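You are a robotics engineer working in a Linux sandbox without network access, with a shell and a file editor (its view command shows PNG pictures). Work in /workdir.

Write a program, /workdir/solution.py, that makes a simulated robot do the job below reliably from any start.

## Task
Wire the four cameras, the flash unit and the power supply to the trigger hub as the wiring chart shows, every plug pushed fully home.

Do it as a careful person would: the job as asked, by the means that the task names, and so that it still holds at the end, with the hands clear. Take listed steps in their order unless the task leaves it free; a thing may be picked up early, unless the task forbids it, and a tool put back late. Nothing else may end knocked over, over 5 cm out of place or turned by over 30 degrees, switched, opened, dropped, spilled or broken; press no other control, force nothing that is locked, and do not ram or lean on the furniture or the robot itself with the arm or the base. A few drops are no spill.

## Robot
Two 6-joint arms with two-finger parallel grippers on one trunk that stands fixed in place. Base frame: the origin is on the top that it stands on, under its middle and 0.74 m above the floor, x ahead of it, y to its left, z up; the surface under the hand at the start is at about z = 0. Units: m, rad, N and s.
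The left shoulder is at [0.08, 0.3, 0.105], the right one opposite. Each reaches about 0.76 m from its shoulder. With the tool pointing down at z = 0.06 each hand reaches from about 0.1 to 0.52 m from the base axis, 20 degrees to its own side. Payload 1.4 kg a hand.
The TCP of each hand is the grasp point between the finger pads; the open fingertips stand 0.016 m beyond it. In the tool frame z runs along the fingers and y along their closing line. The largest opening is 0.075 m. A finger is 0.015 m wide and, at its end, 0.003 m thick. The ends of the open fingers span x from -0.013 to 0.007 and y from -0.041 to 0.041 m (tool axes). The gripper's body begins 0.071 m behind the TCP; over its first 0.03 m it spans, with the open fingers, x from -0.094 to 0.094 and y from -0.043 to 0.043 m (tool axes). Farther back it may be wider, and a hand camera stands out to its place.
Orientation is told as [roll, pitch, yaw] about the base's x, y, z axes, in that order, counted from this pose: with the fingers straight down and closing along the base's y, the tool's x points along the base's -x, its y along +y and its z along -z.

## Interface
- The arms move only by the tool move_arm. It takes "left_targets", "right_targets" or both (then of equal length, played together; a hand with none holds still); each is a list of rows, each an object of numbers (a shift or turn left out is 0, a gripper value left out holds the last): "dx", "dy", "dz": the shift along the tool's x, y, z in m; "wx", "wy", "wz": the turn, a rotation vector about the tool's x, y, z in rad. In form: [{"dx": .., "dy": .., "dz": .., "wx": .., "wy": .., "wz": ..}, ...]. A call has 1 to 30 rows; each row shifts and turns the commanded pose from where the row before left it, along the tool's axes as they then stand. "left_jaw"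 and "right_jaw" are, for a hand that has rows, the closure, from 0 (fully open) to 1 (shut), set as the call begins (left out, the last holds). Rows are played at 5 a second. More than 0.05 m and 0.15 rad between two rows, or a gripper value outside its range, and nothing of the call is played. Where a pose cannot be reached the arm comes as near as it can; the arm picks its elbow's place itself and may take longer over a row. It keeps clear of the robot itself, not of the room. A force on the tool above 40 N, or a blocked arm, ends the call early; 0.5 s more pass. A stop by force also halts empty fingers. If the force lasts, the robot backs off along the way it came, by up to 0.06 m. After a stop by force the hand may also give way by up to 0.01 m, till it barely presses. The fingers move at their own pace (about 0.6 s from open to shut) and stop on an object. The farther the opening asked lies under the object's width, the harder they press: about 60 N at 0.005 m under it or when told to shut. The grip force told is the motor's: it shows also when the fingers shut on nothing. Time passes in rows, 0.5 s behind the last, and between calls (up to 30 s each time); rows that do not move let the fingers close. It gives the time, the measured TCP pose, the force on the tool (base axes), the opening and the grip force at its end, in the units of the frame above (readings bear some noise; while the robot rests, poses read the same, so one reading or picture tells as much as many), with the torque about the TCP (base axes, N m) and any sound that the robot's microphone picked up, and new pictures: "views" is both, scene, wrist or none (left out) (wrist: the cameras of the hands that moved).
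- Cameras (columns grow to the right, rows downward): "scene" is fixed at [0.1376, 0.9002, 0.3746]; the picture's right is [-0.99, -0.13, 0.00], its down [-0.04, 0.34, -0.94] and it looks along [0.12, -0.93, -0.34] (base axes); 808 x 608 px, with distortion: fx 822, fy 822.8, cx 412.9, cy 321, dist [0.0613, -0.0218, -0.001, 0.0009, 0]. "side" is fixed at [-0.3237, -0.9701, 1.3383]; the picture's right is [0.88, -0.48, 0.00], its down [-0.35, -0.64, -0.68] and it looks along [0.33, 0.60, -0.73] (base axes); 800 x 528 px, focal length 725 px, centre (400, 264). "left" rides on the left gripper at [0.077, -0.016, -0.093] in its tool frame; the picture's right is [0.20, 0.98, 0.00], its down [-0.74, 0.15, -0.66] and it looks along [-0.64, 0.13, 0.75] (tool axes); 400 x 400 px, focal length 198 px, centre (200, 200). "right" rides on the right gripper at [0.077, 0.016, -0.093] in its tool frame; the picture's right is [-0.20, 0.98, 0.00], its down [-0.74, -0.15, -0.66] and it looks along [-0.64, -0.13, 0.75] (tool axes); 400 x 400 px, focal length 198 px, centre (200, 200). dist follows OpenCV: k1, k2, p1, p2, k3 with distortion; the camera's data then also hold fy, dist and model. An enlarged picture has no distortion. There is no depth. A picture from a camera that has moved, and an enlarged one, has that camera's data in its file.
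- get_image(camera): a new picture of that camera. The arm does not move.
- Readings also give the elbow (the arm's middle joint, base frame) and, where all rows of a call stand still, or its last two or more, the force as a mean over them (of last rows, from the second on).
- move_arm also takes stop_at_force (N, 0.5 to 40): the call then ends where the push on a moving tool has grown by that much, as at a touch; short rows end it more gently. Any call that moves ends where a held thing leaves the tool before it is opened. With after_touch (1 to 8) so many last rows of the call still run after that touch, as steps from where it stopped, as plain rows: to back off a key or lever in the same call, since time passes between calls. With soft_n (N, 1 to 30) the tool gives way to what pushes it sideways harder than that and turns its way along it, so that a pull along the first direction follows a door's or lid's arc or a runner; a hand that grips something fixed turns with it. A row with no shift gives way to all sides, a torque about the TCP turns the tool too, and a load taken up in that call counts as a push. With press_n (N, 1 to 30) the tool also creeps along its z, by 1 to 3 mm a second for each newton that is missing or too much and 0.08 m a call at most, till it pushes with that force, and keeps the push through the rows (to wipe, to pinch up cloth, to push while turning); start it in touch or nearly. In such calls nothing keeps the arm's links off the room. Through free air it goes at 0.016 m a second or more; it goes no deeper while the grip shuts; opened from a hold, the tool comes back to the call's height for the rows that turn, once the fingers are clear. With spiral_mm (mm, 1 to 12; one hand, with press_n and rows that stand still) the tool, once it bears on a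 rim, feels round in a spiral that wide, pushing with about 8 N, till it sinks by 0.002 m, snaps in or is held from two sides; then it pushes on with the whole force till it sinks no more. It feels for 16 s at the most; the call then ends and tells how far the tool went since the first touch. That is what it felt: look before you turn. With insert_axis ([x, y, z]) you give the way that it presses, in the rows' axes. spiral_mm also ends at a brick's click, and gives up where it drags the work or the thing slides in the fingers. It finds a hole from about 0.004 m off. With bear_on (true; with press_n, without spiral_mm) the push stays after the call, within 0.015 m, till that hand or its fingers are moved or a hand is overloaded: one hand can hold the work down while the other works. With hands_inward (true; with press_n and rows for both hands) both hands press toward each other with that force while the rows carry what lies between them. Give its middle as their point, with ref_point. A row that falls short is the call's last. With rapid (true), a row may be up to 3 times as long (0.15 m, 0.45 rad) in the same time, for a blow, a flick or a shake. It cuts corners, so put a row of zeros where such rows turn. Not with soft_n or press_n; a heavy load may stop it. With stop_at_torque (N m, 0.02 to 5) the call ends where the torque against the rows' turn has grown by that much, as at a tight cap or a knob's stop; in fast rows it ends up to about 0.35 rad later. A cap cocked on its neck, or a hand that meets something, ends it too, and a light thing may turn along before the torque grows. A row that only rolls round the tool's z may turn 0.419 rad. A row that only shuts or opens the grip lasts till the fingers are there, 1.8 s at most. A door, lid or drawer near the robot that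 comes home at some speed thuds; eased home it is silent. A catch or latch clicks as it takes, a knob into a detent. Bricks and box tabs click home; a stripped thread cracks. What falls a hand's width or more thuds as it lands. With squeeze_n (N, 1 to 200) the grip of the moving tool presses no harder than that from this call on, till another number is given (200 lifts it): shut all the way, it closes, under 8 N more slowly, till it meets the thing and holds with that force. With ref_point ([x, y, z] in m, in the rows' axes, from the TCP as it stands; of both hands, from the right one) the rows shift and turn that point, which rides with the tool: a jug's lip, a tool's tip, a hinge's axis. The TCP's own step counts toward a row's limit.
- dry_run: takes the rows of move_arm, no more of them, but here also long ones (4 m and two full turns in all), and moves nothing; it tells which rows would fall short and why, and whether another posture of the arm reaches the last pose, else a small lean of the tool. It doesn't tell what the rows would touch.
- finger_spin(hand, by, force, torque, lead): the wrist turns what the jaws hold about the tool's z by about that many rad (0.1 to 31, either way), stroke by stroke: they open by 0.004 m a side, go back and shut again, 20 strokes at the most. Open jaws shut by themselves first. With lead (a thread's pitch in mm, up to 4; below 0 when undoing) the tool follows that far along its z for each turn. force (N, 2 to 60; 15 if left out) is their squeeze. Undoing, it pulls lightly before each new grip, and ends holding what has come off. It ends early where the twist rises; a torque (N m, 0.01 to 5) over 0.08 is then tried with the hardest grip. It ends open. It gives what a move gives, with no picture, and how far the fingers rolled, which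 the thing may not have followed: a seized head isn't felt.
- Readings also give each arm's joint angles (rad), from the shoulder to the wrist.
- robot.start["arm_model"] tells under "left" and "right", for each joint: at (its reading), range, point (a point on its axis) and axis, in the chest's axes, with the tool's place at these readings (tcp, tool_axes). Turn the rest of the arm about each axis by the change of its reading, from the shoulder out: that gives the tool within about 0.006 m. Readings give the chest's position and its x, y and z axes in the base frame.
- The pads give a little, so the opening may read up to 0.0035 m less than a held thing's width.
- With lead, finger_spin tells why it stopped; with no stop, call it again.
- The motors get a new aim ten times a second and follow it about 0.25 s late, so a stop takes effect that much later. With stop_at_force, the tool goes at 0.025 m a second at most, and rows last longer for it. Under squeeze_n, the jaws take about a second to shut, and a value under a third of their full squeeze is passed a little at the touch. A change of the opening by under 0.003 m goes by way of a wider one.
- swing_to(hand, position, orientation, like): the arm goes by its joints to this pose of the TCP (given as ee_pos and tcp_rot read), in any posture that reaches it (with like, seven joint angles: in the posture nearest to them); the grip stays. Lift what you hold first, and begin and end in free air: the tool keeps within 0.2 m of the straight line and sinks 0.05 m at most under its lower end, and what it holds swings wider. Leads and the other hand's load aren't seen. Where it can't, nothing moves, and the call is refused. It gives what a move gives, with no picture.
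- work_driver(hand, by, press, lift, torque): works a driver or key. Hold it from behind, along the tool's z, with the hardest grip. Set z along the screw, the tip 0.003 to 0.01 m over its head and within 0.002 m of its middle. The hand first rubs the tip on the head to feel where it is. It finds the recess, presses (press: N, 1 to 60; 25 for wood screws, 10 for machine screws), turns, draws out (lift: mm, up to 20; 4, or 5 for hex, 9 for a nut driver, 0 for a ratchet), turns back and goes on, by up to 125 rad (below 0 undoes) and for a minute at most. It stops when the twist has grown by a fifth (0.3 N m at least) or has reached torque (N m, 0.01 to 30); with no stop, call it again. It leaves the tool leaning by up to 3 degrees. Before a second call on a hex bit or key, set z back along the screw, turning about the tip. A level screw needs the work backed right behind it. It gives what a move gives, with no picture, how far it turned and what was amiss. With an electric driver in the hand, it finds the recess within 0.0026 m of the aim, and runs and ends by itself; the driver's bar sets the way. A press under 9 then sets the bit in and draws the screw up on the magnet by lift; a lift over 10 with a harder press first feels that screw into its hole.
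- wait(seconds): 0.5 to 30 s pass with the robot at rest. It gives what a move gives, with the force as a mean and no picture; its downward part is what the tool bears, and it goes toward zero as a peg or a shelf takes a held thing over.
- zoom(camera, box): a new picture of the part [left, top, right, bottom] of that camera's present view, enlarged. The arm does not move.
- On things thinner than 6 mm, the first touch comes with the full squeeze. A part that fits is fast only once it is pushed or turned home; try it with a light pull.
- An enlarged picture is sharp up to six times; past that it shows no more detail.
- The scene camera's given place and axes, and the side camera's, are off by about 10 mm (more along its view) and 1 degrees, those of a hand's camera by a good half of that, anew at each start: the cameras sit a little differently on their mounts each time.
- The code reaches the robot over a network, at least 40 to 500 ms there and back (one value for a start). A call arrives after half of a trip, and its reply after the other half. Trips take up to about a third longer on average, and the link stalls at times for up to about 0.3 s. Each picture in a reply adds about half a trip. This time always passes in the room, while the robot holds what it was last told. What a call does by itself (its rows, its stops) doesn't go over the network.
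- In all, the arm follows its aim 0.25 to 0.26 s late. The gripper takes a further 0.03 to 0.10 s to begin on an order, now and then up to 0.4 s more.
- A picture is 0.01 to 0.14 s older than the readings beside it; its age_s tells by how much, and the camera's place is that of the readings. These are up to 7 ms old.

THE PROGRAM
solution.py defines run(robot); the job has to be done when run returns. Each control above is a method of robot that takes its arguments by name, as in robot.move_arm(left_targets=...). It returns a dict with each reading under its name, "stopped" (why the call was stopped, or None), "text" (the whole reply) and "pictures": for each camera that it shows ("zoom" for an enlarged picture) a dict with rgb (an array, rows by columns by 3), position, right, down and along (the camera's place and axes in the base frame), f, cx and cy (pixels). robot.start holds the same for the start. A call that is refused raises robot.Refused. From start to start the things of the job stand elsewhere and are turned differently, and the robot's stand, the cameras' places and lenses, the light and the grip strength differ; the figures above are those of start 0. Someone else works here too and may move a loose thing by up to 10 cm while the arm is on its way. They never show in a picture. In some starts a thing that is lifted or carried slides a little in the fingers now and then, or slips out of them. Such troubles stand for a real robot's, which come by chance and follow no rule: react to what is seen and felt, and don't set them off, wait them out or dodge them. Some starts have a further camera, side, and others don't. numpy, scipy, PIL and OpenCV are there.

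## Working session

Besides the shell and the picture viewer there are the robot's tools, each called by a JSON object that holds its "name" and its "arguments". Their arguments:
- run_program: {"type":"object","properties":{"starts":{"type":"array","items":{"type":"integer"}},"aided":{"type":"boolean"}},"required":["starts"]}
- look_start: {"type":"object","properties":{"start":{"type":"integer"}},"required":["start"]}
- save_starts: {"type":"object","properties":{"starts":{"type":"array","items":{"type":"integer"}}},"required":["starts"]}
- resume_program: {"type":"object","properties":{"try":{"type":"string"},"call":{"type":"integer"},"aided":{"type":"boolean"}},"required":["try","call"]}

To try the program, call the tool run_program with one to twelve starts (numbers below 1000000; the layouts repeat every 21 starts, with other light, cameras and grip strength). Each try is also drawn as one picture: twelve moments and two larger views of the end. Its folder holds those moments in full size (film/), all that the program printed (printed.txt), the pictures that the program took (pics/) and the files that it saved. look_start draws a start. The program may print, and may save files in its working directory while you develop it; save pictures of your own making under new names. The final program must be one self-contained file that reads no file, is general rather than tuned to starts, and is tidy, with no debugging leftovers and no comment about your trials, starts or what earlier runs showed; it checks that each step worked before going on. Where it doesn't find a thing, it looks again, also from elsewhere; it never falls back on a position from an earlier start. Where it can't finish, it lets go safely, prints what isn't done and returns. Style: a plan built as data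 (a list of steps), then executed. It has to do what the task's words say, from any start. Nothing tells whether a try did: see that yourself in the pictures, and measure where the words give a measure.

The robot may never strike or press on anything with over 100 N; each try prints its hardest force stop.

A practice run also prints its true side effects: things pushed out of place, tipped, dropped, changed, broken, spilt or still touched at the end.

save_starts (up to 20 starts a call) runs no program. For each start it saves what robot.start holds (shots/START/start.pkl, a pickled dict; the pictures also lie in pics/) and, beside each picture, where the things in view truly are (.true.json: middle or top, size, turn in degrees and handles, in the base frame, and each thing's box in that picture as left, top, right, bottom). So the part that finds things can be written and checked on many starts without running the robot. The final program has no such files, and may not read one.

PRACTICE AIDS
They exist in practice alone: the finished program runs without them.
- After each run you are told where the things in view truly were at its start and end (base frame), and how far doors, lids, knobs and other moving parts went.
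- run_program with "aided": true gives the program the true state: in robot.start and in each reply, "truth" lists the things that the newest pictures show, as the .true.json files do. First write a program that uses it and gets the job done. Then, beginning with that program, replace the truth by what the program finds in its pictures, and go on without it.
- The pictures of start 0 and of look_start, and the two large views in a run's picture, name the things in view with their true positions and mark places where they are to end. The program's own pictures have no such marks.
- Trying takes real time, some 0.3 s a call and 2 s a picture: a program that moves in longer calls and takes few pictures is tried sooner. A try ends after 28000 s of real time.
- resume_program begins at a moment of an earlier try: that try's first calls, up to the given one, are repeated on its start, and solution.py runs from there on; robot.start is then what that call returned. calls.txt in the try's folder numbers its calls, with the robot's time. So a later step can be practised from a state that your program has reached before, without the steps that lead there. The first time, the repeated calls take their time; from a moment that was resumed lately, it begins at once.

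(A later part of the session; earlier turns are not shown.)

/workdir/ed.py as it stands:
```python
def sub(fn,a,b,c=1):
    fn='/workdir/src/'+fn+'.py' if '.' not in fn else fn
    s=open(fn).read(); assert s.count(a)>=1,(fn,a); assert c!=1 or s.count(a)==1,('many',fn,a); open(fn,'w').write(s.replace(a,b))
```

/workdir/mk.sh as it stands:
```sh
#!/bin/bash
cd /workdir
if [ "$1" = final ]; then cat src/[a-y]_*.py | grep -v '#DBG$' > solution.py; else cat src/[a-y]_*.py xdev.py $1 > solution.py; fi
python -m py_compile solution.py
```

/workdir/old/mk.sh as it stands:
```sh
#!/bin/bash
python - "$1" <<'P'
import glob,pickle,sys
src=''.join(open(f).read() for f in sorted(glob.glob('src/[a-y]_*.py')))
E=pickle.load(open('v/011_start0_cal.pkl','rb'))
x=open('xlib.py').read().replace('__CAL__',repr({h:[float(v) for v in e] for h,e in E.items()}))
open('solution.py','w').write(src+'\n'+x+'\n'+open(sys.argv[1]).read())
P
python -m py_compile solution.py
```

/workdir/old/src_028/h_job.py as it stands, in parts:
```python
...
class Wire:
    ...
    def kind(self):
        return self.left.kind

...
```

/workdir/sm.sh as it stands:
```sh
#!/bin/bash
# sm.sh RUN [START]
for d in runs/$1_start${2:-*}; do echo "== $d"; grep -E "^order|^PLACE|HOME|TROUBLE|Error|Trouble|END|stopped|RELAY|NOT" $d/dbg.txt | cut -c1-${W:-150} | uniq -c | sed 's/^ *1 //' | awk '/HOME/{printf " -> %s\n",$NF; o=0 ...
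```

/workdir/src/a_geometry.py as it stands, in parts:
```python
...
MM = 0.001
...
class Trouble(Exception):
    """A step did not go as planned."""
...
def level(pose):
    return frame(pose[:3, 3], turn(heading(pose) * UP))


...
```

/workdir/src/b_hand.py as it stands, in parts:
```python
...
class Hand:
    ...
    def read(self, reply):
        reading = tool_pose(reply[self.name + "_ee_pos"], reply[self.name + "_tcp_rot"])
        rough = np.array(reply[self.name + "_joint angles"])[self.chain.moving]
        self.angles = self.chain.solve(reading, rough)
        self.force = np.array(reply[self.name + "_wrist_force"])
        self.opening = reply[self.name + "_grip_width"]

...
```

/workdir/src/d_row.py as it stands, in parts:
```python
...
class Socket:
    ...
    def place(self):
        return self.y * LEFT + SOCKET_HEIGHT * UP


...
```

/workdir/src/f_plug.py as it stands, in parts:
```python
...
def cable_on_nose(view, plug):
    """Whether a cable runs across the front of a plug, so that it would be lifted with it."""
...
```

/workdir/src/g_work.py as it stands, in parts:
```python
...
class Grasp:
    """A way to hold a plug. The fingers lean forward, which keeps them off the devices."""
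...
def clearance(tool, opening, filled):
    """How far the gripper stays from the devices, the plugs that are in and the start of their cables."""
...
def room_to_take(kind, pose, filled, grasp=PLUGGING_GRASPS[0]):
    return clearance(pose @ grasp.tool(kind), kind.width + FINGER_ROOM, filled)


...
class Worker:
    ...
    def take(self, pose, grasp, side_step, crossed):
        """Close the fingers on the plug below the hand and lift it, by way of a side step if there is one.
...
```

```bash
cd /workdir && cat > u71.py <<'E'
import glob,re,numpy as np
n=0
for d in sorted(glob.glob('runs/03[1-5]_start*/dbg.txt')):
    T=re.split(r'\n(?=PLACE|RELAY)',open(d).read())[1:]
    for t in T:
        L=t.split('\n'); D=[l for l in L if l.startswith('   down')]
        if not D: continue
        n+=1
        off=np.array(re.search(r'\[(.*?)\]',D[-1]).group(1).split(),float)
        if np.linalg.norm(off*(1,.6,1))>=2.5:
            lag=[float(l.split()[1]) for l in L if 'lag' in l and 'True' in l]
            end=next((l for l in L if 'HOME' in l or 'TROUBLE' in l),'')
            print(d[5:-8],re.sub(r' +',' ',L[0])[:38],'part' if 'parted' in t else '    ',off,'lag',max(lag,default=0),[l.split()[-4] if '[ ' not in l else l.split()[1] for l in L if l.startswith('   closed')][:0],end[:50])
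print(n)
E
python u71.py
```

```text
031_start43 RELAY data [ -66.3 -210. 5.5] -15 -> [ part [3.4 3.3 4.1] lag 0 [] 
031_start43 PLACE data [ -65.5 -180.2 9.3] 9 -> CA part [ 2.5 -4.   5.4] lag 0 [] TROUBLE the fingers did not get hold of the plug a
031_start45 PLACE data [-145. -85. 5.5] -80 -> CAM part [-3.4 -2.4 -0.2] lag 0 [] TROUBLE the fingers do not hold the plug by its si
031_start45 RELAY power [ 10. 343.7 6. ] 0 -> [-57      [-1.3 -1.   5. ] lag 0 [] 
031_start47 RELAY data [-65. -2.5 5.5] -135 -> [-8 part [-2.2 -0.2  3. ] lag 0 [] 
031_start47 RELAY data [-80. -1.3 5.5] -120 -> [-9 part [0.1 0.9 3.5] lag 0 [] 
031_start48 RELAY data [-53.8 -53.8 5.5] 5 -> [ -5 part [2.9 1.  5.1] lag 0 [] TROUBLE the fingers did not get hold of the plug a
031_start53 PLACE data [ -72.5 -162.5 5.5] 10 -> C part [2.1 1.7 1.5] lag 0 []   HOME CAM 3 after 1
031_start57 PLACE data [-127.5 -196.3 5.5] -60 ->  part [1.  2.1 2. ] lag 0 []   HOME CAM 3 after 1
031_start61 PLACE data [-146.3 -153.8 5.5] -15 ->  part [2.1 1.5 3. ] lag 0 [] TROUBLE the fingers do not hold the plug by its si
031_start62 PLACE data [ -83.8 -121.3 5.5] 20 -> C part [2.3 0.2 2. ] lag 0 []   HOME CAM 3 after 1
033_start64 PLACE data [-113.8 141.2 5.5] -5 -> CA part [-5.1  1.8 -0.4] lag 0 []   HOME CAM 1 after 1
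033_start66 RELAY power [ 11.2 345. 6. ] 0 -> [-57      [-2.  -1.4  3.1] lag 0 [] 
033_start69 RELAY data [-35. -30. 5.5] -5 -> [-82.      [ 0.8 -0.3  3.3] lag 0 [] TROUBLE the fingers did not get hold of the plug a
033_start70 PLACE data [-122.5 85. 5.5] 15 -> came part [-0.3  3.9  2.1] lag 5.0 []   HOME camera 2 from the left after 5
033_start72 PLACE data [-131.3 198.7 5.5] -10 -> c part [ 4.6 -2.9  4.4] lag 0 [] TROUBLE the fingers did not get hold of the plug a
033_start82 PLACE data [-145. -153.8 5.5] -20 -> C part [0.9 1.2 4.1] lag 0 [] TROUBLE the fingers do not hold the plug by its si
034_start111 PLACE data [-118.8 -35. 5.5] -20 -> CA      [ 0.8  0.9 10.5] lag 0 [] TROUBLE something is in the fingers' way
034_start111 PLACE data [-111.3 -33.8 5.5] -15 -> C      [3.9 4.6 8.1] lag 0 [] TROUBLE something is in the fingers' way
034_start111 PLACE data [-117.5 -38.8 5.5] -20 -> C      [ 0.5  1.2 10.5] lag 0 [] TROUBLE something is in the fingers' way
034_start111 RELAY data [-115. -37.5 5.5] -20 -> [-      [ 1.4 -0.8  3.2] lag 0 [] 
034_start75 PLACE data [-110. -141.3 5.5] 40 -> CA      [2.5 0.7 0.9] lag 0 []   HOME CAM 3 after 1
034_start75 PLACE data [-72.5 -35. 5.5] 25 -> CAM  part [ 2.4 -2.1  1.1] lag 0 []   HOME CAM 4 after 1
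034_start75 PLACE data [-112.5 151.2 5.5] 30 -> CA part [ 1.8 -8.6  8.1] lag 0 [] TROUBLE something is in the fingers' way
034_start75 PLACE data [-108.8 155. 5.5] 20 -> CAM part [ 0.7 -5.2  9. ] lag 0 [] TROUBLE something is in the fingers' way
034_start77 PLACE power [-107.5 205. 6. ] -30 -> P part [-6.4 -2.3 -1.4] lag 0 []   HOME POWER after 1
034_start85 RELAY power [-36.3 60. 6. ] -20 -> [-5 part [4.6 6.4 3.6] lag 0 [] 
034_start90 PLACE data [-137.5 -26.3 5.5] -25 -> C      [1.4 1.3 2.8] lag 0 []   HOME CAM 4 after 1
035_start87 PLACE data [-143.8 -81.3 5.5] -80 -> C part [-0.8  3.9 -1.2] lag 0 []   HOME CAM 2 after 1
035_start87 RELAY power [ 10. 345. 6.] 0 -> [-57.5      [-1.5 -2.7  5.8] lag 0 [] TROUBLE something is in the fingers' way
035_start87 RELAY power [ 8.7 343.7 6. ] 0 -> [-57      [-1.5 -2.8  6.3] lag 0 [] TROUBLE something is in the fingers' way
035_start87 RELAY power [ 11.2 345. 6. ] 0 -> [-57      [-0.9 -3.1  7. ] lag 0 [] TROUBLE something is in the fingers' way
035_start87 RELAY power [ 12.5 345. 6. ] 0 -> [-57      [-1.  -3.3  7. ] lag 0 [] TROUBLE something is in the fingers' way
035_start87 RELAY power [ 8.7 343.7 6. ] 0 -> [-57      [-1.6 -1.8  6.9] lag 0 [] TROUBLE something is in the fingers' way
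035_start87 RELAY power [ 12.5 343.7 6. ] 0 -> [-5      [-0.9 -1.3  5.1] lag 0 [] 
035_start91 PLACE data [-122.5 85. 5.5] 15 -> came part [0.1 3.9 3.8] lag 0 [] TROUBLE the left arm stopped: stopped in row 1 (le
035_start91 PLACE data [-120. 87.5 5.5] 10 -> came part [-1.4  2.1  3.9] lag 3.4 []   HOME camera 2 from the left after 2
035_start93 PLACE power [-16.3 256.2 6. ] -10 -> t      [-0.2 -2.3  4.9] lag 0 []   HOME the supply's OUT after 1
035_start96 PLACE data [-73.8 -36.3 5.5] 25 -> CAM part [ 3.3 -1.3  0.6] lag 0 []   HOME CAM 4 after 1
648
```

```bash
cd /workdir && python - <<'E'
from ed import sub
sub('g_work','PLUGGING_GRASPS = [Grasp(-0.5, 0.026), Grasp(-0.6, 0.026), Grasp(-0.44, 0.026)]','PLUGGING_GRASPS = [Grasp(-0.5, 0.026), Grasp(-0.6, 0.026)]')
sub('h_job','PLUGGING_GRASPS[:2]','PLUGGING_GRASPS')
sub('h_job','''        if (room_to_take(plug.kind, level(plug.pose), self.filled, grasp) < room
                or clearance(end, plug.kind.width, ()) < 0.0044):''','''        if (room_to_take(plug.kind, level(plug.pose), self.filled, grasp) < room
                or clearance(end, plug.kind.width, ()) < 0.004):''')
sub('g_work','''    def take(self, pose, grasp, side_step, crossed):
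        """Close the fingers on the plug below the hand and lift it, by way of a side step if there is one.

        A plug that is crossed by a cable is first drawn out from under it.
        """''','''    def take(self, pose, grasp, side_step, crossed, leeway):
        """Close the fingers on the plug below the hand and lift it, by way of a side step if there is one.

        A plug that is crossed by a cable is first drawn out from under it.
        leeway is by how much the fingers may be stopped above their place.
        """''')
sub('g_work','''                break
        if np.any(np.abs(off) > (0.008, 0.008, 0.0055)):
            raise Trouble("something is in the fingers' way")
''','''                break
        else:
            if np.any(np.abs(off) > (0.008, 0.008, 0.0055)) or off[2] > leeway:
                raise Trouble("something is in the fingers' way")
''')
sub('h_job','''        try:
            worker.take(pose, grasp, side_step, cable_on_nose(view, plug))
''','''        # A cable on which the fingers stand would be carried to the socket with the plug.
        leeway = 2 * MM if side_step and goal[2, 3] > 0.035 and len(plug.failed) < 3 else np.inf
        try:
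            worker.take(pose, grasp, side_step, cable_on_nose(view, plug), leeway)
''')
E
./mk.sh && cp -r src old/src_036 && python -c "print([(s,s%21) for s in range(98,135)])"
```

```text
[(98, 14), (99, 15), (100, 16), (101, 17), (102, 18), (103, 19), (104, 20), (105, 0), (106, 1), (107, 2), (108, 3), (109, 4), (110, 5), (111, 6), (112, 7), (113, 8), (114, 9), (115, 10), (116, 11), (117, 12), (118, 13), (119, 14), (120, 15), (121, 16), (122, 17), (123, 18), (124, 19), (125, 20), (126, 0), (127, 1), (128, 2), (129, 3), (130, 4), (131, 5), (132, 6), (133, 7), (134, 8)]
```

{"name": "run_program", "arguments": {"starts": [112,133,115,136,108,110,103,106,117,114,132,109]}}

```text
start 112: the program ran to its end; ended at 1226 s after 662 calls; force stops 0; side effects: none; picture: runs/036_start112/film.png
truly, at the start (base frame, m): power lead middle [0.278, 0.301, 0.003]; power plug middle [0.387, 0.316, 0.006], turned -100.0 degrees; power plug middle [0.375, 0.249, 0.006], turned -100.0 degrees; sync lead middle [0.288, -0.321, 0.003]; sync plug middle [0.392, -0.267, 0.006], turned -90.0 degrees; sync plug middle [0.392, -0.335, 0.006], turned -90.0 degrees; data lead middle [0.272, 0.077, 0.003]; data plug middle [0.348, 0.156, 0.006], turned -62.0 degrees; data plug middle [0.38, 0.097, 0.006], turned -61.0 degrees; data lead middle [0.215, -0.025, 0.003]; data plug middle [0.312, 0.026, 0.006], turned -76.0 degrees; data plug middle [0.323, -0.039, 0.006], turned -80.0 degrees; data lead middle [0.326, -0.065, 0.003]; data plug middle [0.41, 0.011, 0.006], turned -107.0 degrees; data plug middle [0.39, -0.055, 0.006], turned -107.0 degrees; data lead middle [0.207, -0.262, 0.003]
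truly, at the end (base frame, m): power lead middle [0.328, 0.14, 0.029]; power plug middle [0.421, 0.24, 0.049], turned -90.0 degrees; power plug middle [0.421, 0.04, 0.05], turned -90.0 degrees; sync lead middle [0.33, -0.266, 0.027]; sync plug middle [0.422, -0.16, 0.05], turned -90.0 degrees; sync plug middle [0.423, -0.36, 0.05], turned -90.0 degrees; data lead middle [0.327, 0.085, 0.025]; data plug middle [0.421, 0.168, 0.049], turned -90.0 degrees; data plug middle [0.421, 0.0, 0.05], turned -90.0 degrees; data lead middle [0.324, 0.032, 0.025]; data plug middle [0.421, 0.105, 0.05], turned -90.0 degrees; data plug middle [0.421, -0.04, 0.05], turned -90.0 degrees; data lead middle [0.34, -0.204, 0.032]; data plug middle [0.421, -0.08, 0.05], turned -90.0 degrees; data plug middle [0.421, -0.288, 0.05], turned -90.0 degrees; data lead middle [0.322, -0.168, 0.024]
All six leads are plugged in.

start 133: the program ran to its end; ended at 1905 s after 1077 calls; force stops 0; side effects: none; picture: runs/036_start133/film.png
truly, at the start (base frame, m): power lead middle [0.278, 0.301, 0.003]; power plug middle [0.387, 0.316, 0.006], turned -100.0 degrees; power plug middle [0.375, 0.249, 0.006], turned -100.0 degrees; sync lead middle [0.288, -0.321, 0.003]; sync plug middle [0.392, -0.267, 0.006], turned -90.0 degrees; sync plug middle [0.392, -0.335, 0.006], turned -90.0 degrees; data lead middle [0.272, 0.077, 0.003]; data plug middle [0.348, 0.156, 0.006], turned -62.0 degrees; data plug middle [0.38, 0.097, 0.006], turned -61.0 degrees; data lead middle [0.215, -0.025, 0.003]; data plug middle [0.312, 0.026, 0.006], turned -76.0 degrees; data plug middle [0.323, -0.039, 0.006], turned -80.0 degrees; data lead middle [0.326, -0.065, 0.003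]; data plug middle [0.41, 0.011, 0.006], turned -107.0 degrees; data plug middle [0.39, -0.055, 0.006], turned -107.0 degrees; data lead middle [0.207, -0.262, 0.003]
truly, at the end (base frame, m): power lead middle [0.329, 0.139, 0.028]; power plug middle [0.421, 0.24, 0.049], turned -90.0 degrees; power plug middle [0.421, 0.04, 0.05], turned -90.0 degrees; sync lead middle [0.33, -0.268, 0.027]; sync plug middle [0.423, -0.16, 0.05], turned -90.0 degrees; sync plug middle [0.423, -0.36, 0.05], turned -91.0 degrees; data lead middle [0.342, 0.104, 0.031]; data plug middle [0.421, 0.168, 0.05], turned -90.0 degrees; data plug middle [0.415, 0.0, 0.044], turned -91.0 degrees; data lead middle [0.324, 0.032, 0.025]; data plug middle [0.421, 0.105, 0.05], turned -90.0 degrees; data plug middle [0.421, -0.04, 0.05], turned -90.0 degrees; data lead middle [0.34, -0.204, 0.032]; data plug middle [0.421, -0.08, 0.05], turned -90.0 degrees; data plug middle [0.421, -0.288, 0.05], turned -90.0 degrees; data lead middle [0.321, -0.169, 0.024]
plug in one end of the lead of the green camera: something is in the fingers' way
make sure that every plug is still home: the plug has come out of CAM 1
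make sure that every plug is still home: the plug is no longer where it was seen
make sure that every plug is still home: the plug is no longer where it was seen
make sure that every plug is still home: the plug is no longer where it was seen
make sure that every plug is still home: the plug is no longer where it was seen
make sure that every plug is still home: the plug is no longer where it was seen
make sure that every plug is still home: the plug is no longer where it was seen
make sure that every plug is still home: the plug is no longer where it was seen
make sure that every plug is still home: the plug is no longer where it was seen
make sure that every plug is still home: the plug is no longer where it was seen
make sure that every plug is still home: the plug is no longer where it was seen
make sure that every plug is still home: the plug is no longer where it was seen
make sure that every plug is still home: the plug is no longer where it was seen
make sure that every plug is still home: the plug is no longer where it was seen
make sure that every plug is still home: the plug is no longer where it was seen
make sure that every plug is still home: the plug is no longer where it was seen
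Not done: make sure that every plug is still home

start 115: the program ran to its end; ended at 1387 s after 685 calls; force stops 0; side effects: none; picture: runs/036_start115/film.png
truly, at the start (base frame, m): power lead middle [0.24, 0.261, 0.003]; power plug middle [0.33, 0.324, 0.006], turned -73.0 degrees; power plug middle [0.349, 0.259, 0.006], turned -73.0 degrees; sync lead middle [0.174, -0.379, 0.003]; sync plug middle [0.274, -0.328, 0.006], turned -81.0 degrees; sync plug middle [0.285, -0.395, 0.006], turned -81.0 degrees; data lead middle [0.226, 0.09, 0.003]; data plug middle [0.298, 0.173, 0.006], turned -59.0 degrees; data plug middle [0.333, 0.114, 0.006], turned -59.0 degrees; data lead middle [0.283, -0.017, 0.003]; data plug middle [0.387, 0.019, 0.006], turned -89.0 degrees; data plug middle [0.388, -0.049, 0.006], turned -89.0 degrees; data lead middle [0.208, -0.142, 0.004]; data plug middle [0.311, -0.102, 0.006], turned -88.0 degrees; data plug middle [0.314, -0.17, 0.006], turned -87.0 degrees; data lead middle [0.298, -0.19, 0.003]
truly, at the end (base frame, m): power lead middle [0.329, 0.14, 0.029]; power plug middle [0.421, 0.24, 0.049], turned -90.0 degrees; power plug middle [0.421, 0.04, 0.05], turned -90.0 degrees; sync lead middle [0.328, -0.259, 0.032]; sync plug middle [0.423, -0.16, 0.05], turned -90.0 degrees; sync plug middle [0.423, -0.36, 0.049], turned -90.0 degrees; data lead middle [0.325, 0.084, 0.028]; data plug middle [0.421, 0.168, 0.05], turned -90.0 degrees; data plug middle [0.421, 0.0, 0.05], turned -90.0 degrees; data lead middle [0.324, 0.032, 0.025]; data plug middle [0.421, 0.105, 0.05], turned -90.0 degrees; data plug middle [0.421, -0.04, 0.05], turned -90.0 degrees; data lead middle [0.33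, -0.184, 0.032]; data plug middle [0.421, -0.08, 0.05], turned -90.0 degrees; data plug middle [0.421, -0.288, 0.05], turned -90.0 degrees; data lead middle [0.321, -0.174, 0.025]
All six leads are plugged in.

start 136: the program ran to its end; ended at 1217 s after 707 calls; force stops 0; side effects: none; picture: runs/036_start136/film.png
truly, at the start (base frame, m): power lead middle [0.24, 0.261, 0.003]; power plug middle [0.33, 0.324, 0.006], turned -73.0 degrees; power plug middle [0.349, 0.259, 0.006], turned -73.0 degrees; sync lead middle [0.174, -0.379, 0.003]; sync plug middle [0.274, -0.328, 0.006], turned -81.0 degrees; sync plug middle [0.285, -0.395, 0.006], turned -81.0 degrees; data lead middle [0.226, 0.09, 0.003]; data plug middle [0.298, 0.173, 0.006], turned -59.0 degrees; data plug middle [0.333, 0.114, 0.006], turned -59.0 degrees; data lead middle [0.283, -0.017, 0.003]; data plug middle [0.387, 0.019, 0.006], turned -89.0 degrees; data plug middle [0.388, -0.049, 0.006], turned -89.0 degrees; data lead middle [0.208, -0.142, 0.004]; data plug middle [0.311, -0.102, 0.006], turned -88.0 degrees; data plug middle [0.314, -0.17, 0.006], turned -87.0 degrees; data lead middle [0.298, -0.19, 0.003]
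truly, at the end (base frame, m): power lead middle [0.328, 0.14, 0.03]; power plug middle [0.421, 0.24, 0.05], turned -89.0 degrees; power plug middle [0.421, 0.04, 0.05], turned -90.0 degrees; sync lead middle [0.328, -0.259, 0.032]; sync plug middle [0.423, -0.16, 0.05], turned -90.0 degrees; sync plug middle [0.423, -0.36, 0.05], turned -90.0 degrees; data lead middle [0.325, 0.084, 0.028]; data plug middle [0.421, 0.0, 0.05], turned -90.0 degrees; data lead middle [0.324, 0.032, 0.025]; data plug middle [0.421, 0.105, 0.05], turned -90.0 degrees; data plug middle [0.421, -0.04, 0.05], turned -90.0 degrees; data lead middle [0.33, -0.184, 0.031]; data plug middle [0.421, -0.08, 0.05], turned -90.0 degrees; data plug middle [0.421, -0.288, 0.05], turned -90.0 degrees; data lead middle [0.322, -0.174, 0.025]; data plug middle [0.421, -0.12, 0.05], turned -90.0 degrees
All six leads are plugged in.

start 108: the program ran to its end; ended at 1258 s after 724 calls; force stops 0; side effects: none; picture: runs/036_start108/film.png
truly, at the start (base frame, m): power lead middle [0.342, 0.419, 0.003]; power plug middle [0.446, 0.455, 0.006], turned -89.0 degrees; power plug middle [0.447, 0.387, 0.006], turned -89.0 degrees; sync lead middle [0.233, -0.321, 0.003]; sync plug middle [0.329, -0.263, 0.006], turned -76.0 degrees; sync plug middle [0.345, -0.329, 0.006], turned -76.0 degrees; data lead middle [0.277, 0.152, 0.004]; data plug middle [0.34, 0.241, 0.006], turned -54.0 degrees; data plug middle [0.38, 0.186, 0.006], turned -53.0 degrees; data lead middle [0.256, 0.117, 0.004]; data plug middle [0.364, 0.115, 0.006], turned -109.0 degrees; data plug middle [0.345, 0.054, 0.006], turned -109.0 degrees; data lead middle [0.307, 0.038, 0.003]; data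 plug middle [0.411, 0.072, 0.006], turned -90.0 degrees; data plug middle [0.411, 0.004, 0.006], turned -90.0 degrees; data lead middle [0.261, -0.165, 0.003]
truly, at the end (base frame, m): power lead middle [0.329, 0.24, 0.029]; power plug middle [0.421, 0.34, 0.049], turned -90.0 degrees; power plug middle [0.421, 0.14, 0.049], turned -90.0 degrees; sync lead middle [0.328, -0.159, 0.03]; sync plug middle [0.423, -0.06, 0.05], turned -90.0 degrees; sync plug middle [0.423, -0.26, 0.049], turned -91.0 degrees; data lead middle [0.325, 0.184, 0.027]; data plug middle [0.421, 0.268, 0.05], turned -90.0 degrees; data plug middle [0.421, 0.1, 0.05], turned -90.0 degrees; data lead middle [0.324, 0.132, 0.025]; data plug middle [0.421, 0.205, 0.05], turned -90.0 degrees; data plug middle [0.421, 0.06, 0.05], turned -90.0 degrees; data lead middle [0.321, -0.072, 0.025]; data plug middle [0.421, -0.02, 0.05], turned -90.0 degrees; data plug middle [0.421, -0.125, 0.049], turned -90.0 degrees; data lead middle [0.331, -0.084, 0.028]
All six leads are plugged in.

start 110: the program ran to its end; ended at 1404 s after 704 calls; force stops 0; side effects: none; picture: runs/036_start110/film.png
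truly, at the start (base frame, m): power lead middle [0.205, 0.285, 0.004]; power plug middle [0.309, 0.32, 0.006], turned -91.0 degrees; power plug middle [0.31, 0.251, 0.006], turned -90.0 degrees; sync lead middle [0.249, -0.243, 0.003]; sync plug middle [0.361, -0.246, 0.006], turned -109.0 degrees; sync plug middle [0.338, -0.31, 0.006], turned -109.0 degrees; data lead middle [0.294, 0.229, 0.003]; data plug middle [0.403, 0.24, 0.006], turned -102.0 degrees; data plug middle [0.389, 0.174, 0.006], turned -102.0 degrees; data lead middle [0.238, 0.144, 0.03]; data plug middle [0.352, 0.147, 0.009], turned -20.0 degrees; data plug middle [0.291, 0.058, 0.012], turned -52.0 degrees; data lead middle [0.248, 0.029, 0.003]; data plug middle [0.353, -0.004, 0.006], turned -124.0 degrees; data plug middle [0.313, -0.058, 0.006], turned -126.0 degrees; data lead middle [0.303, -0.155, 0.003]
truly, at the end (base frame, m): power lead middle [0.328, 0.24, 0.029]; power plug middle [0.421, 0.34, 0.049], turned -90.0 degrees; power plug middle [0.421, 0.14, 0.05], turned -90.0 degrees; sync lead middle [0.328, -0.159, 0.031]; sync plug middle [0.423, -0.06, 0.05], turned -90.0 degrees; sync plug middle [0.423, -0.26, 0.05], turned -90.0 degrees; data lead middle [0.325, 0.185, 0.026]; data plug middle [0.421, 0.268, 0.05], turned -90.0 degrees; data plug middle [0.421, 0.1, 0.049], turned -91.0 degrees; data lead middle [0.324, 0.133, 0.025]; data plug middle [0.421, 0.205, 0.05], turned -90.0 degrees; data plug middle [0.421, 0.06, 0.05], turned -90.0 degrees; data lead middle [0.33, -0.084, 0.029]; data plug middle [0.421, 0.02, 0.05], turned -90.0 degrees; data plug middle [0.421, -0.188, 0.05], turned -90.0 degrees; data lead middle [0.321, -0.072, 0.026]
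All six leads are plugged in.

start 103: the program ran to its end; ended at 1331 s after 734 calls; force stops 0; side effects: none; picture: runs/036_start103/film.png
truly, at the start (base frame, m): power lead middle [0.273, 0.349, 0.003]; power plug middle [0.38, 0.376, 0.006], turned -94.0 degrees; power plug middle [0.375, 0.308, 0.006], turned -94.0 degrees; sync lead middle [0.183, -0.255, 0.003]; sync plug middle [0.295, -0.244, 0.006], turned -102.0 degrees; sync plug middle [0.28, -0.311, 0.006], turned -102.0 degrees; data lead middle [0.194, 0.249, 0.004]; data plug middle [0.303, 0.253, 0.006], turned -106.0 degrees; data plug middle [0.286, 0.188, 0.006], turned -107.0 degrees; data lead middle [0.267, 0.179, 0.003]; data plug middle [0.376, 0.191, 0.006], turned -102.0 degrees; data plug middle [0.361, 0.124, 0.006], turned -102.0 degrees; data lead middle [0.283, 0.02, 0.003]; data plug middle [0.386, 0.057, 0.006], turned -89.0 degrees; data plug middle [0.388, -0.011, 0.006], turned -89.0 degrees; data lead middle [0.179, -0.119, 0.003]
truly, at the end (base frame, m): power lead middle [0.327, 0.24, 0.03]; power plug middle [0.421, 0.34, 0.049], turned -90.0 degrees; power plug middle [0.42, 0.14, 0.049], turned -91.0 degrees; sync lead middle [0.328, -0.159, 0.03]; sync plug middle [0.423, -0.06, 0.05], turned -90.0 degrees; sync plug middle [0.423, -0.26, 0.049], turned -91.0 degrees; data lead middle [0.327, 0.172, 0.028]; data plug middle [0.421, 0.268, 0.05], turned -89.0 degrees; data plug middle [0.421, 0.1, 0.05], turned -90.0 degrees; data lead middle [0.326, 0.149, 0.027]; data plug middle [0.421, 0.205, 0.05], turned -90.0 degrees; data plug middle [0.421, 0.06, 0.05], turned -90.0 degrees; data lead middle [0.321, -0.072, 0.025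]; data plug middle [0.421, -0.02, 0.05], turned -90.0 degrees; data plug middle [0.421, -0.125, 0.05], turned -90.0 degrees; data lead middle [0.331, -0.084, 0.03]
plug in the other end of the lead of the blue camera: something is in the fingers' way
plug in the other end of the lead of the blue camera: the plug sits too deep in the fingers
All six leads are plugged in.

start 106: the program ran to its end; ended at 1777 s after 826 calls; force stops 0; side effects: none; picture: runs/036_start106/film.png
truly, at the start (base frame, m): power lead middle [0.277, 0.259, 0.004]; power plug middle [0.384, 0.283, 0.006], turned -95.0 degrees; power plug middle [0.377, 0.216, 0.006], turned -95.0 degrees; sync lead middle [0.196, -0.233, 0.003]; sync plug middle [0.307, -0.251, 0.006], turned -117.0 degrees; sync plug middle [0.276, -0.312, 0.006], turned -117.0 degrees; data lead middle [0.211, 0.23, 0.003]; data plug middle [0.319, 0.252, 0.006], turned -97.0 degrees; data plug middle [0.311, 0.185, 0.006], turned -97.0 degrees; data lead middle [0.285, 0.14, 0.003]; data plug middle [0.399, 0.138, 0.006], turned -116.0 degrees; data plug middle [0.369, 0.077, 0.006], turned -116.0 degrees; data lead middle [0.224, -0.013, 0.005]; data plug middle [0.334, 0.017, 0.006], turned -94.0 degrees; data plug middle [0.322, -0.049, 0.006], turned -91.0 degrees; data lead middle [0.198, -0.104, 0.004]
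truly, at the end (base frame, m): power lead middle [0.329, 0.24, 0.029]; power plug middle [0.421, 0.34, 0.05], turned -90.0 degrees; power plug middle [0.421, 0.14, 0.05], turned -90.0 degrees; sync lead middle [0.328, -0.159, 0.03]; sync plug middle [0.423, -0.06, 0.05], turned -90.0 degrees; sync plug middle [0.423, -0.26, 0.049], turned -90.0 degrees; data lead middle [0.326, 0.184, 0.027]; data plug middle [0.421, 0.268, 0.05], turned -90.0 degrees; data plug middle [0.421, 0.1, 0.05], turned -90.0 degrees; data lead middle [0.325, 0.123, 0.025]; data plug middle [0.421, 0.205, 0.05], turned -90.0 degrees; data plug middle [0.421, 0.06, 0.05], turned -90.0 degrees; data lead middle [0.321, -0.074, 0.025]; data plug middle [0.421, -0.02, 0.05], turned -90.0 degrees; data plug middle [0.421, -0.125, 0.05], turned -90.0 degrees; data lead middle [0.33, -0.083, 0.029]
plug in one end of the lead of the yellow camera: the right arm stopped: stopped in row 9 (right hand): the held thing left the tool; the commanded pose is now the measured one
All six leads are plugged in.

start 117: the program ran to its end; ended at 1340 s after 675 calls; force stops 0; side effects: none; picture: runs/036_start117/film.png
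truly, at the start (base frame, m): power lead middle [0.313, 0.45, 0.003]; power plug middle [0.419, 0.42, 0.006], turned -124.0 degrees; power plug middle [0.381, 0.364, 0.006], turned -124.0 degrees; sync lead middle [0.192, -0.248, 0.004]; sync plug middle [0.303, -0.233, 0.006], turned -98.0 degrees; sync plug middle [0.291, -0.295, 0.006], turned -98.0 degrees; data lead middle [0.201, 0.204, 0.004]; data plug middle [0.288, 0.272, 0.006], turned -69.0 degrees; data plug middle [0.309, 0.212, 0.006], turned -70.0 degrees; data lead middle [0.239, 0.12, 0.004]; data plug middle [0.349, 0.125, 0.006], turned -106.0 degrees; data plug middle [0.33, 0.059, 0.006], turned -106.0 degrees; data lead middle [0.263, -0.047, 0.003]; data plug middle [0.359, 0.005, 0.006], turned -80.0 degrees; data plug middle [0.371, -0.062, 0.006], turned -80.0 degrees; data lead middle [0.207, -0.166, 0.003]
truly, at the end (base frame, m): power lead middle [0.329, 0.24, 0.028]; power plug middle [0.421, 0.34, 0.049], turned -90.0 degrees; power plug middle [0.421, 0.14, 0.05], turned -90.0 degrees; sync lead middle [0.328, -0.157, 0.031]; sync plug middle [0.423, -0.06, 0.05], turned -90.0 degrees; sync plug middle [0.423, -0.26, 0.049], turned -91.0 degrees; data lead middle [0.325, 0.184, 0.027]; data plug middle [0.421, 0.268, 0.05], turned -90.0 degrees; data plug middle [0.421, 0.1, 0.05], turned -90.0 degrees; data lead middle [0.324, 0.133, 0.025]; data plug middle [0.421, 0.205, 0.05], turned -90.0 degrees; data plug middle [0.421, 0.06, 0.05], turned -90.0 degrees; data lead middle [0.321, -0.075, 0.024]; data plug middle [0.421, -0.02, 0.049], turned -90.0 degrees; data plug middle [0.421, -0.125, 0.049], turned -90.0 degrees; data lead middle [0.33, -0.083, 0.03]
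All six leads are plugged in.

start 114: the program ran to its end; ended at 1495 s after 841 calls; force stops 0; side effects: none; picture: runs/036_start114/film.png
truly, at the start (base frame, m): power lead middle [0.312, 0.191, 0.003]; power plug middle [0.418, 0.198, 0.006], turned -98.0 degrees; power plug middle [0.408, 0.131, 0.006], turned -98.0 degrees; sync lead middle [0.325, -0.47, 0.003]; sync plug middle [0.418, -0.406, 0.006], turned -73.0 degrees; sync plug middle [0.437, -0.471, 0.006], turned -73.0 degrees; data lead middle [0.194, 0.128, 0.004]; data plug middle [0.304, 0.141, 0.006], turned -101.0 degrees; data plug middle [0.289, 0.074, 0.006], turned -100.0 degrees; data lead middle [0.267, 0.068, 0.003]; data plug middle [0.37, 0.031, 0.006], turned -128.0 degrees; data plug middle [0.328, -0.022, 0.006], turned -128.0 degrees; data lead middle [0.285, -0.075, 0.003]; data plug middle [0.394, -0.035, 0.006], turned -103.0 degrees; data plug middle [0.378, -0.102, 0.006], turned -103.0 degrees; data lead middle [0.28, -0.276, 0.003]
truly, at the end (base frame, m): power lead middle [0.328, 0.145, 0.03]; power plug middle [0.421, 0.24, 0.05], turned -90.0 degrees; power plug middle [0.421, 0.04, 0.05], turned -90.0 degrees; sync lead middle [0.328, -0.259, 0.029]; sync plug middle [0.423, -0.16, 0.05], turned -90.0 degrees; sync plug middle [0.423, -0.36, 0.049], turned -90.0 degrees; data lead middle [0.325, 0.083, 0.028]; data plug middle [0.421, 0.168, 0.05], turned -90.0 degrees; data plug middle [0.421, 0.0, 0.05], turned -90.0 degrees; data lead middle [0.324, 0.033, 0.025]; data plug middle [0.421, 0.105, 0.05], turned -90.0 degrees; data plug middle [0.421, -0.04, 0.049], turned -90.0 degrees; data lead middle [0.335, -0.196,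 0.025]; data plug middle [0.421, -0.08, 0.049], turned -90.0 degrees; data plug middle [0.421, -0.288, 0.05], turned -90.0 degrees; data lead middle [0.321, -0.178, 0.024]
All six leads are plugged in.

start 132: the program ran to its end; ended at 1607 s after 843 calls; force stops 0; side effects: none; picture: runs/036_start132/film.png
truly, at the start (base frame, m): power lead middle [0.234, 0.338, 0.003]; power plug middle [0.328, 0.394, 0.006], turned -76.0 degrees; power plug middle [0.344, 0.33, 0.006], turned -82.0 degrees; sync lead middle [0.273, -0.335, 0.003]; sync plug middle [0.364, -0.27, 0.006], turned -73.0 degrees; sync plug middle [0.385, -0.335, 0.006], turned -73.0 degrees; data lead middle [0.225, 0.239, 0.003]; data plug middle [0.321, 0.28, 0.006], turned -86.0 degrees; data plug middle [0.336, 0.219, 0.006], turned -89.0 degrees; data lead middle [0.24, 0.067, 0.004]; data plug middle [0.328, 0.133, 0.006], turned -71.0 degrees; data plug middle [0.349, 0.069, 0.006], turned -72.0 degrees; data lead middle [0.216, 0.002, 0.004]; data plug middle [0.326, 0.001, 0.006], turned -107.0 degrees; data plug middle [0.303, -0.063, 0.006], turned -109.0 degrees; data lead middle [0.327, -0.089, 0.003]
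truly, at the end (base frame, m): power lead middle [0.329, 0.24, 0.029]; power plug middle [0.421, 0.34, 0.049], turned -90.0 degrees; power plug middle [0.421, 0.14, 0.05], turned -90.0 degrees; sync lead middle [0.329, -0.159, 0.027]; sync plug middle [0.423, -0.06, 0.05], turned -90.0 degrees; sync plug middle [0.423, -0.26, 0.049], turned -91.0 degrees; data lead middle [0.326, 0.184, 0.027]; data plug middle [0.421, 0.268, 0.05], turned -90.0 degrees; data plug middle [0.421, 0.1, 0.05], turned -90.0 degrees; data lead middle [0.355, 0.082, 0.038]; data plug middle [0.421, 0.205, 0.05], turned -90.0 degrees; data plug middle [0.421, 0.06, 0.049], turned -90.0 degrees; data lead middle [0.329, -0.073, 0.024]; data plug middle [0.421, -0.02, 0.05], turned -90.0 degrees; data plug middle [0.421, -0.125, 0.05], turned -90.0 degrees; data lead middle [0.337, -0.086, 0.027]
plug in the other end of the lead of the blue camera: something is in the fingers' way
plug in the other end of the lead of the blue camera: the lead is caught
All six leads are plugged in.

start 109: the program ran to its end; ended at 2071 s after 1243 calls; force stops 0; side effects: none; picture: runs/036_start109/film.png
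truly, at the start (base frame, m): power lead middle [0.228, 0.423, 0.003]; power plug middle [0.334, 0.394, 0.006], turned -124.0 degrees; power plug middle [0.296, 0.337, 0.006], turned -122.0 degrees; sync lead middle [0.261, -0.239, 0.003]; sync plug middle [0.36, -0.187, 0.006], turned -80.0 degrees; sync plug middle [0.371, -0.254, 0.006], turned -80.0 degrees; data lead middle [0.287, 0.327, 0.003]; data plug middle [0.395, 0.342, 0.006], turned -101.0 degrees; data plug middle [0.383, 0.275, 0.006], turned -100.0 degrees; data lead middle [0.23, 0.153, 0.004]; data plug middle [0.31, 0.23, 0.006], turned -64.0 degrees; data plug middle [0.338, 0.167, 0.006], turned -63.0 degrees; data lead middle [0.266, 0.09, 0.004]; data plug middle [0.373, 0.118, 0.006], turned -94.0 degrees; data plug middle [0.368, 0.051, 0.006], turned -94.0 degrees; data lead middle [0.207, -0.057, 0.003]
truly, at the end (base frame, m): power lead middle [0.329, 0.34, 0.028]; power plug middle [0.421, 0.44, 0.049], turned -90.0 degrees; power plug middle [0.421, 0.24, 0.05], turned -90.0 degrees; sync lead middle [0.329, -0.059, 0.029]; sync plug middle [0.423, 0.04, 0.05], turned -90.0 degrees; sync plug middle [0.423, -0.16, 0.05], turned -90.0 degrees; data lead middle [0.326, 0.284, 0.023]; data plug middle [0.421, 0.368, 0.049], turned -90.0 degrees; data plug middle [0.421, 0.2, 0.05], turned -90.0 degrees; data lead middle [0.324, 0.224, 0.026]; data plug middle [0.421, 0.305, 0.05], turned -90.0 degrees; data plug middle [0.421, 0.16, 0.05], turned -90.0 degrees; data lead middle [0.354, 0.088, 0.043]; data plug middle [0.421, 0.08, 0.05], turned -90.0 degrees; data plug middle [0.418, -0.022, 0.048], turned -98.0 degrees; data lead middle [0.331, 0.016, 0.026]
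plug in the other end of the lead of the power supply: something is in the fingers' way
plug in the other end of the lead of the power supply: something is in the fingers' way
plug in the other end of the lead of the power supply: something is in the fingers' way
make sure that every plug is still home: the plug has come out of camera 3 from the left
make sure that every plug is still home: the plug is no longer where it was seen
make sure that every plug is still home: the plug is no longer where it was seen
make sure that every plug is still home: the plug is no longer where it was seen
make sure that every plug is still home: the plug is no longer where it was seen
make sure that every plug is still home: the plug is no longer where it was seen
make sure that every plug is still home: the plug is no longer where it was seen
make sure that every plug is still home: the plug is no longer where it was seen
make sure that every plug is still home: the plug is no longer where it was seen
make sure that every plug is still home: the plug is no longer where it was seen
make sure that every plug is still home: the plug is no longer where it was seen
make sure that every plug is still home: the plug is no longer where it was seen
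make sure that every plug is still home: the plug is no longer where it was seen
make sure that every plug is still home: the plug is no longer where it was seen
make sure that every plug is still home: the plug is no longer where it was seen
make sure that every plug is still home: the plug is no longer where it was seen
Not done: make sure that every plug is still home
```

```bash
cd /workdir && ./sm.sh 036 133 | cut -c1-150; grep -n "PLACE data \[-12" -A75 runs/036_start133/dbg.txt | cut -c1-170 | head -130
```

```text
== runs/036_start133
order 7.61 [('yellow', -141), ('flash', -208), ('blue', 69), ('red', 215), ('green', 86), ('power', 374)]
PLACE data [-137.5 -141.3    5.5] 15 -> CAM 4 right -0.5 1000 -> 1
PLACE data [-108.8 -192.5    5.5] -35 -> camera 3 from the left right -0.5 133 -> 1
PLACE sync [ -46.3 -275.     6. ] 0 -> the flash's SYNC right -0.5 110 -> 1
PLACE sync [ -47.5 -207.5    6. ] 5 -> FLASH right -0.5 43 -> 4
PLACE data [-46.3   5.    5.5] -15 -> camera 4 from the left right -0.5 65 -> 1
PLACE data [ -97.5 -123.8    5.5] 20 -> CAM 3 right -0.5 8 -> 1
PLACE data [-53.8 155.    5.5] 30 -> CAM 1 left -0.5 175 -> 1
PLACE data [-86.3 213.7   5.5] 40 -> camera 1 from the left left -0.5 154 -> 1
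PLACE data [-121.3   86.2    5.5] 15 -> camera 2 from the left left -0.5 5
TROUBLE something is in the fingers' way
PLACE data [-118.8   83.7    5.5] 10 -> camera 2 from the left left -0.6 4 -> 3
PLACE data [-106.3   21.2    5.5] -45 -> CAM 2 right -0.5 49 -> 1
PLACE power [-60.  307.5   6. ] -10 -> POWER left -0.5 80 -> 1
PLACE power [-60.  332.5   6. ] 55 -> the supply's OUT left -0.5 105 -> 1
TROUBLE the plug has come out of CAM 1
PLACE data [-54.  60.   0.] 0 -> CAM 1 left -0.5 39
TROUBLE the plug is no longer where it was seen
PLACE data [-54.  60.   0.] 0 -> CAM 1 left -0.5 39
TROUBLE the plug is no longer where it was seen
RELAY data [-141.3 -150.     5.5] 70 -> [-220.   -50.     5.5] -46 right 0 0.05 0 CAM 1
TROUBLE the plug is no longer where it was seen
PLACE data [-141.3 -150.     5.5] 70 -> CAM 1 right -0.5 2
TROUBLE the plug is no longer where it was seen
PLACE data [-141.3 -150.     5.5] 70 -> CAM 1 right -0.5 2
TROUBLE the plug is no longer where it was seen
PLACE data [-141.3 -150.     5.5] 70 -> CAM 1 right -0.5 2
TROUBLE the plug is no longer where it was seen
RELAY data [-141.3 -150.     5.5] 70 -> [-220.   -50.     5.5] -46 right -0.5 0.026 0.0 CAM 1
TROUBLE the plug is no longer where it was seen
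PLACE data [-141.3 -150.     5.5] 70 -> CAM 1 right -0.5 2
TROUBLE the plug is no longer where it was seen
PLACE data [-141.3 -150.     5.5] 70 -> CAM 1 right -0.5 2
TROUBLE the plug is no longer where it was seen
PLACE data [-141.3 -150.     5.5] 70 -> CAM 1 right -0.5 2
TROUBLE the plug is no longer where it was seen
RELAY data [-141.3 -150.     5.5] 70 -> [-220.   -50.     5.5] -46 right 0 0.05 0 CAM 1
TROUBLE the plug is no longer where it was seen
PLACE data [-141.3 -150.     5.5] 70 -> CAM 1 right -0.5 2
TROUBLE the plug is no longer where it was seen
PLACE data [-141.3 -150.     5.5] 70 -> CAM 1 right -0.5 2
TROUBLE the plug is no longer where it was seen
PLACE data [-141.3 -150.     5.5] 70 -> CAM 1 right -0.5 2
TROUBLE the plug is no longer where it was seen
RELAY data [-141.3 -150.     5.5] 70 -> [-220.   -50.     5.5] -46 right -0.5 0.026 0.0 CAM 1
TROUBLE the plug is no longer where it was seen
NOT DONE 11
END 1804 cpu 136
182:PLACE data [-121.3   86.2    5.5] 15 -> camera 2 from the left left -0.5 5
183-   hover [3.9 1.1 1.4] [ 4.4 -1.9 -1.8] z 6.9 [0.35, 0.33, 0.08, 0.01, 0.36, 0.32]
184-   parted 34.99999999999999 [-0.  0.  0.] [-1.3 -0.3 -0.5] [-1.9  4.6 -1.5]
185-   down [0.1 4.4 4.5] z 5.8 0.62 [-0.9  1.   1.3] [ 1.6 -1.6 -2.7]
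186-   down [0.6 4.4 2.9] z 5.9 0.65 [-1.4  1.8  3.8] [ 1.7 -4.1 -5. ]
187-   down [0.2 4.3 2.8] z 5.6 0.65 [-4.1  6.3  2.7] [ 2.3 -5.  -5. ]
188-TROUBLE something is in the fingers' way
189-      [74 table t=1038]
190-leads [(165, -119, 84, 10, 1.01), (20, -115, 17, 5, 1.08), (300, -48, 374, -10, 1.15), (100, -59, 307, -10, 1.14)]
191-PLACE data [-118.8   83.7    5.5] 10 -> camera 2 from the left left -0.6 4
192-   hover [-0.2  1.2  0.3] [ 2.7 -3.3 -1. ] z 5.8 [0.46, 0.31, 0.07, 0.02, 0.47, 0.3]
193-   parted 39.99999999999999 [-0.  0.  0.] [ 0.2  1.  -0.5] [-0.3 -0.4 -0.5]
194-   down [-0.2  2.9  1.1] z 6.1 0.41 [-0.2  0.8  0.1] [-0.3 -1.1 -1.5]
195-   closed 15.6 [-0.3  0.2  0.5]
196-   held [0.3 0.  1. ] [ 0.   0.8 -0. ] [0.8, 0.57, 0.8, 0.58, 0.71, 0.23, 0.55]
197-   held [-0.4  0.1  0.7] [-0.  -1.2  0. ] [0.73, 0.64, 0.77, 0.68, 0.63, 0.33, 0.4]
198-      lag 3.8 True [-0.1 -0.7 -1.7]
199-   held [ 0.1 -0.  -0.5] [0.  0.5 0. ] [0.61, 0.56, 0.58, 0.6, 0.45, 0.31, 0.51]
200-   socket [ 0.   0.2 -0.4] 0.52 0.74
201-  try 0 0 0 depth 0.0
202-      lag 3.6 True [ 0.2 -2.1 -1. ]
203-   line up [-1.4 -3.7 -0.7]
204-   line up [-0.7 -2.4  0.8]
205-   line up [ 0.7 -0.2 -1.3]
206-   touch [ 2.5 -0.3  0.9] [-2.7 -0.9 -1.9] False
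207-     F 5 [  2.8 165.1  50.6] [-2.2 -2.7 -0.2] False
208-     F 13 [  2.8 165.   50.8] [-1.7 -4.2 -0.2] False
209-  try 1 0 0 depth 1.7
210-   line up [-0.9  0.8 -0.2]
211-   touch [ 0.8 -0.2 -0.5] [ 0.7 -2.7  0.6] False
212-     F 5 [  2.9 165.3  48.8] [-4.  -0.6 -0.8] False
213-     F 13 [  2.9 165.3  48.9] [-0.2 -3.8  1.7] False
214-  try 2 0 -1.5 depth 1.8
215-   line up [ 0.7  0.7 -0.2]
216-   touch [1.9 0.8 2. ] [-3.1 -1.   0.2] False
217-     F 5 [  4.3 166.3  49.8] [-3.6 -1.8 -1.3] False
218-     F 13 [  5.9 166.6  49.7] [-4.2  0.3 -3. ] False
219-     F 18 [ 11.1 166.5  50.2] [ 0.4 -3.1 -1.5] True
220-  HOME camera 2 from the left after 3
221-      lag 10.4 False [-2.8  0.4 -4.1]
222-      lag 5.0 False [-1.2 -2.5 -3.4]
223-   seat [  1.7 166.6  49. ] [-0.5  0.8  1.6] [-0.2  0.1 -1.4] 0.0 0.86
224-      [82 table t=1210]
225-leads [(20, -106, 21, -45, 0.93), (300, -48, 374, -10, 1.15), (100, -59, 306, -10, 1.14)]
226-PLACE data [-106.3   21.2    5.5] -45 -> CAM 2 right -0.5 49
227-   hover [1.4 2.3 1.6] [-0.5 -1.1 -1.7] z 7.1 [0.59, 0.37, 0.59, 0.38]
228-   down [ 1.2 -1.5  0. ] z 6.9 0.86 [-2.  -1.6  0.4] [ 0.4  0.6 -0. ]
229-   closed 15.7 [-0.7 -0.6  1.1]
230-   held [-0.8 -0.1  0.6] [-0.  -0.   0.1] [0.84, 0.75, 0.83, 0.82, 0.79, 0.4, 0.75]
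231-   held [-0.6 -0.1  0.4] [ 0.  -0.7 -0. ] [0.94, 0.85, 0.93, 0.92, 0.91, 0.46, 0.76]
232-   held [-0.2 -0.   0.1] [ 0.   0.2 -0.1] [0.95, 0.88, 0.42, 0.49, 0.59, 0.5, 0.86]
233-   socket [ 0.   0.3 -0.1] 0.38 0.63
234-  try 0 0 0 depth -0.3
235-   line up [-0.3 -0.3 -0.4]
236-   touch [ 2.5 -0.9  1.6] [-2.1 -0.3 -0.9] False
237-     F 5 [ 2.7 19.4 51.6] [-5.9 -2.7 -1.2] False
238-     F 13 [ 4.8 19.8 51.6] [-4.   0.1 -2.6] False
239-     F 18 [ 9.5 19.7 51.8] [-1.9  0.4 -3.4] True
240-  HOME CAM 2 after 1
241-   seat [-0.1 20.1 51.2] [-0.8  0.2  0. ] [-0.   0.1  0.1] 0.0 0.92
242-      [90 table t=1287]
243-leads [(300, -48, 374, -10, 1.14), (100, -60, 307, -10, 1.14)]
244-PLACE power [-60.  307.5   6. ] -10 -> POWER left -0.5 80
245-      lag 15.5 False [-0.4  0.9  0.1]
246-   hover [ 1.1  1.3 -0.3] [ 1.   1.4 -0.4] z 5.7 [0.67, 0.67]
247-   down [0.1 0.4 0.6] z 5.5 0.77 [-2.  -0.3 -1.7] [-0.5 -0.8 -0.1]
248-   closed 10.8 [-0.8 -0.4  0.4]
249-   held [ 0.5 -0.1  0.8] [ 0. -1.  0.] [0.85, 0.82, 0.78, 0.81, 0.66, 0.48, 0.65]
250-   held [-0.3  0.1 -0.5] [-0.   0.7 -0. ] [0.9, 0.84, 0.95, 0.87, 0.76, 0.41, 0.69]
251-      lag 4.3 True [ 0.6 -1.5  1.1]
252-   held [-0.3  0.1  0. ] [-0. -0. -0.] [0.96, 0.89, 0.96, 0.93, 0.48, 0.51, 0.71]
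253-   socket [ 0.  -0.7 -0.4] 0.37 0.51
254-  try 0 0 0 depth 1.8
255-      lag 4.9 True [ 0.  -0.1 -0.1]
256-   line up [-2.   1.6 -4.6]
257-   line up [-0.5  1.6  0.1]
```

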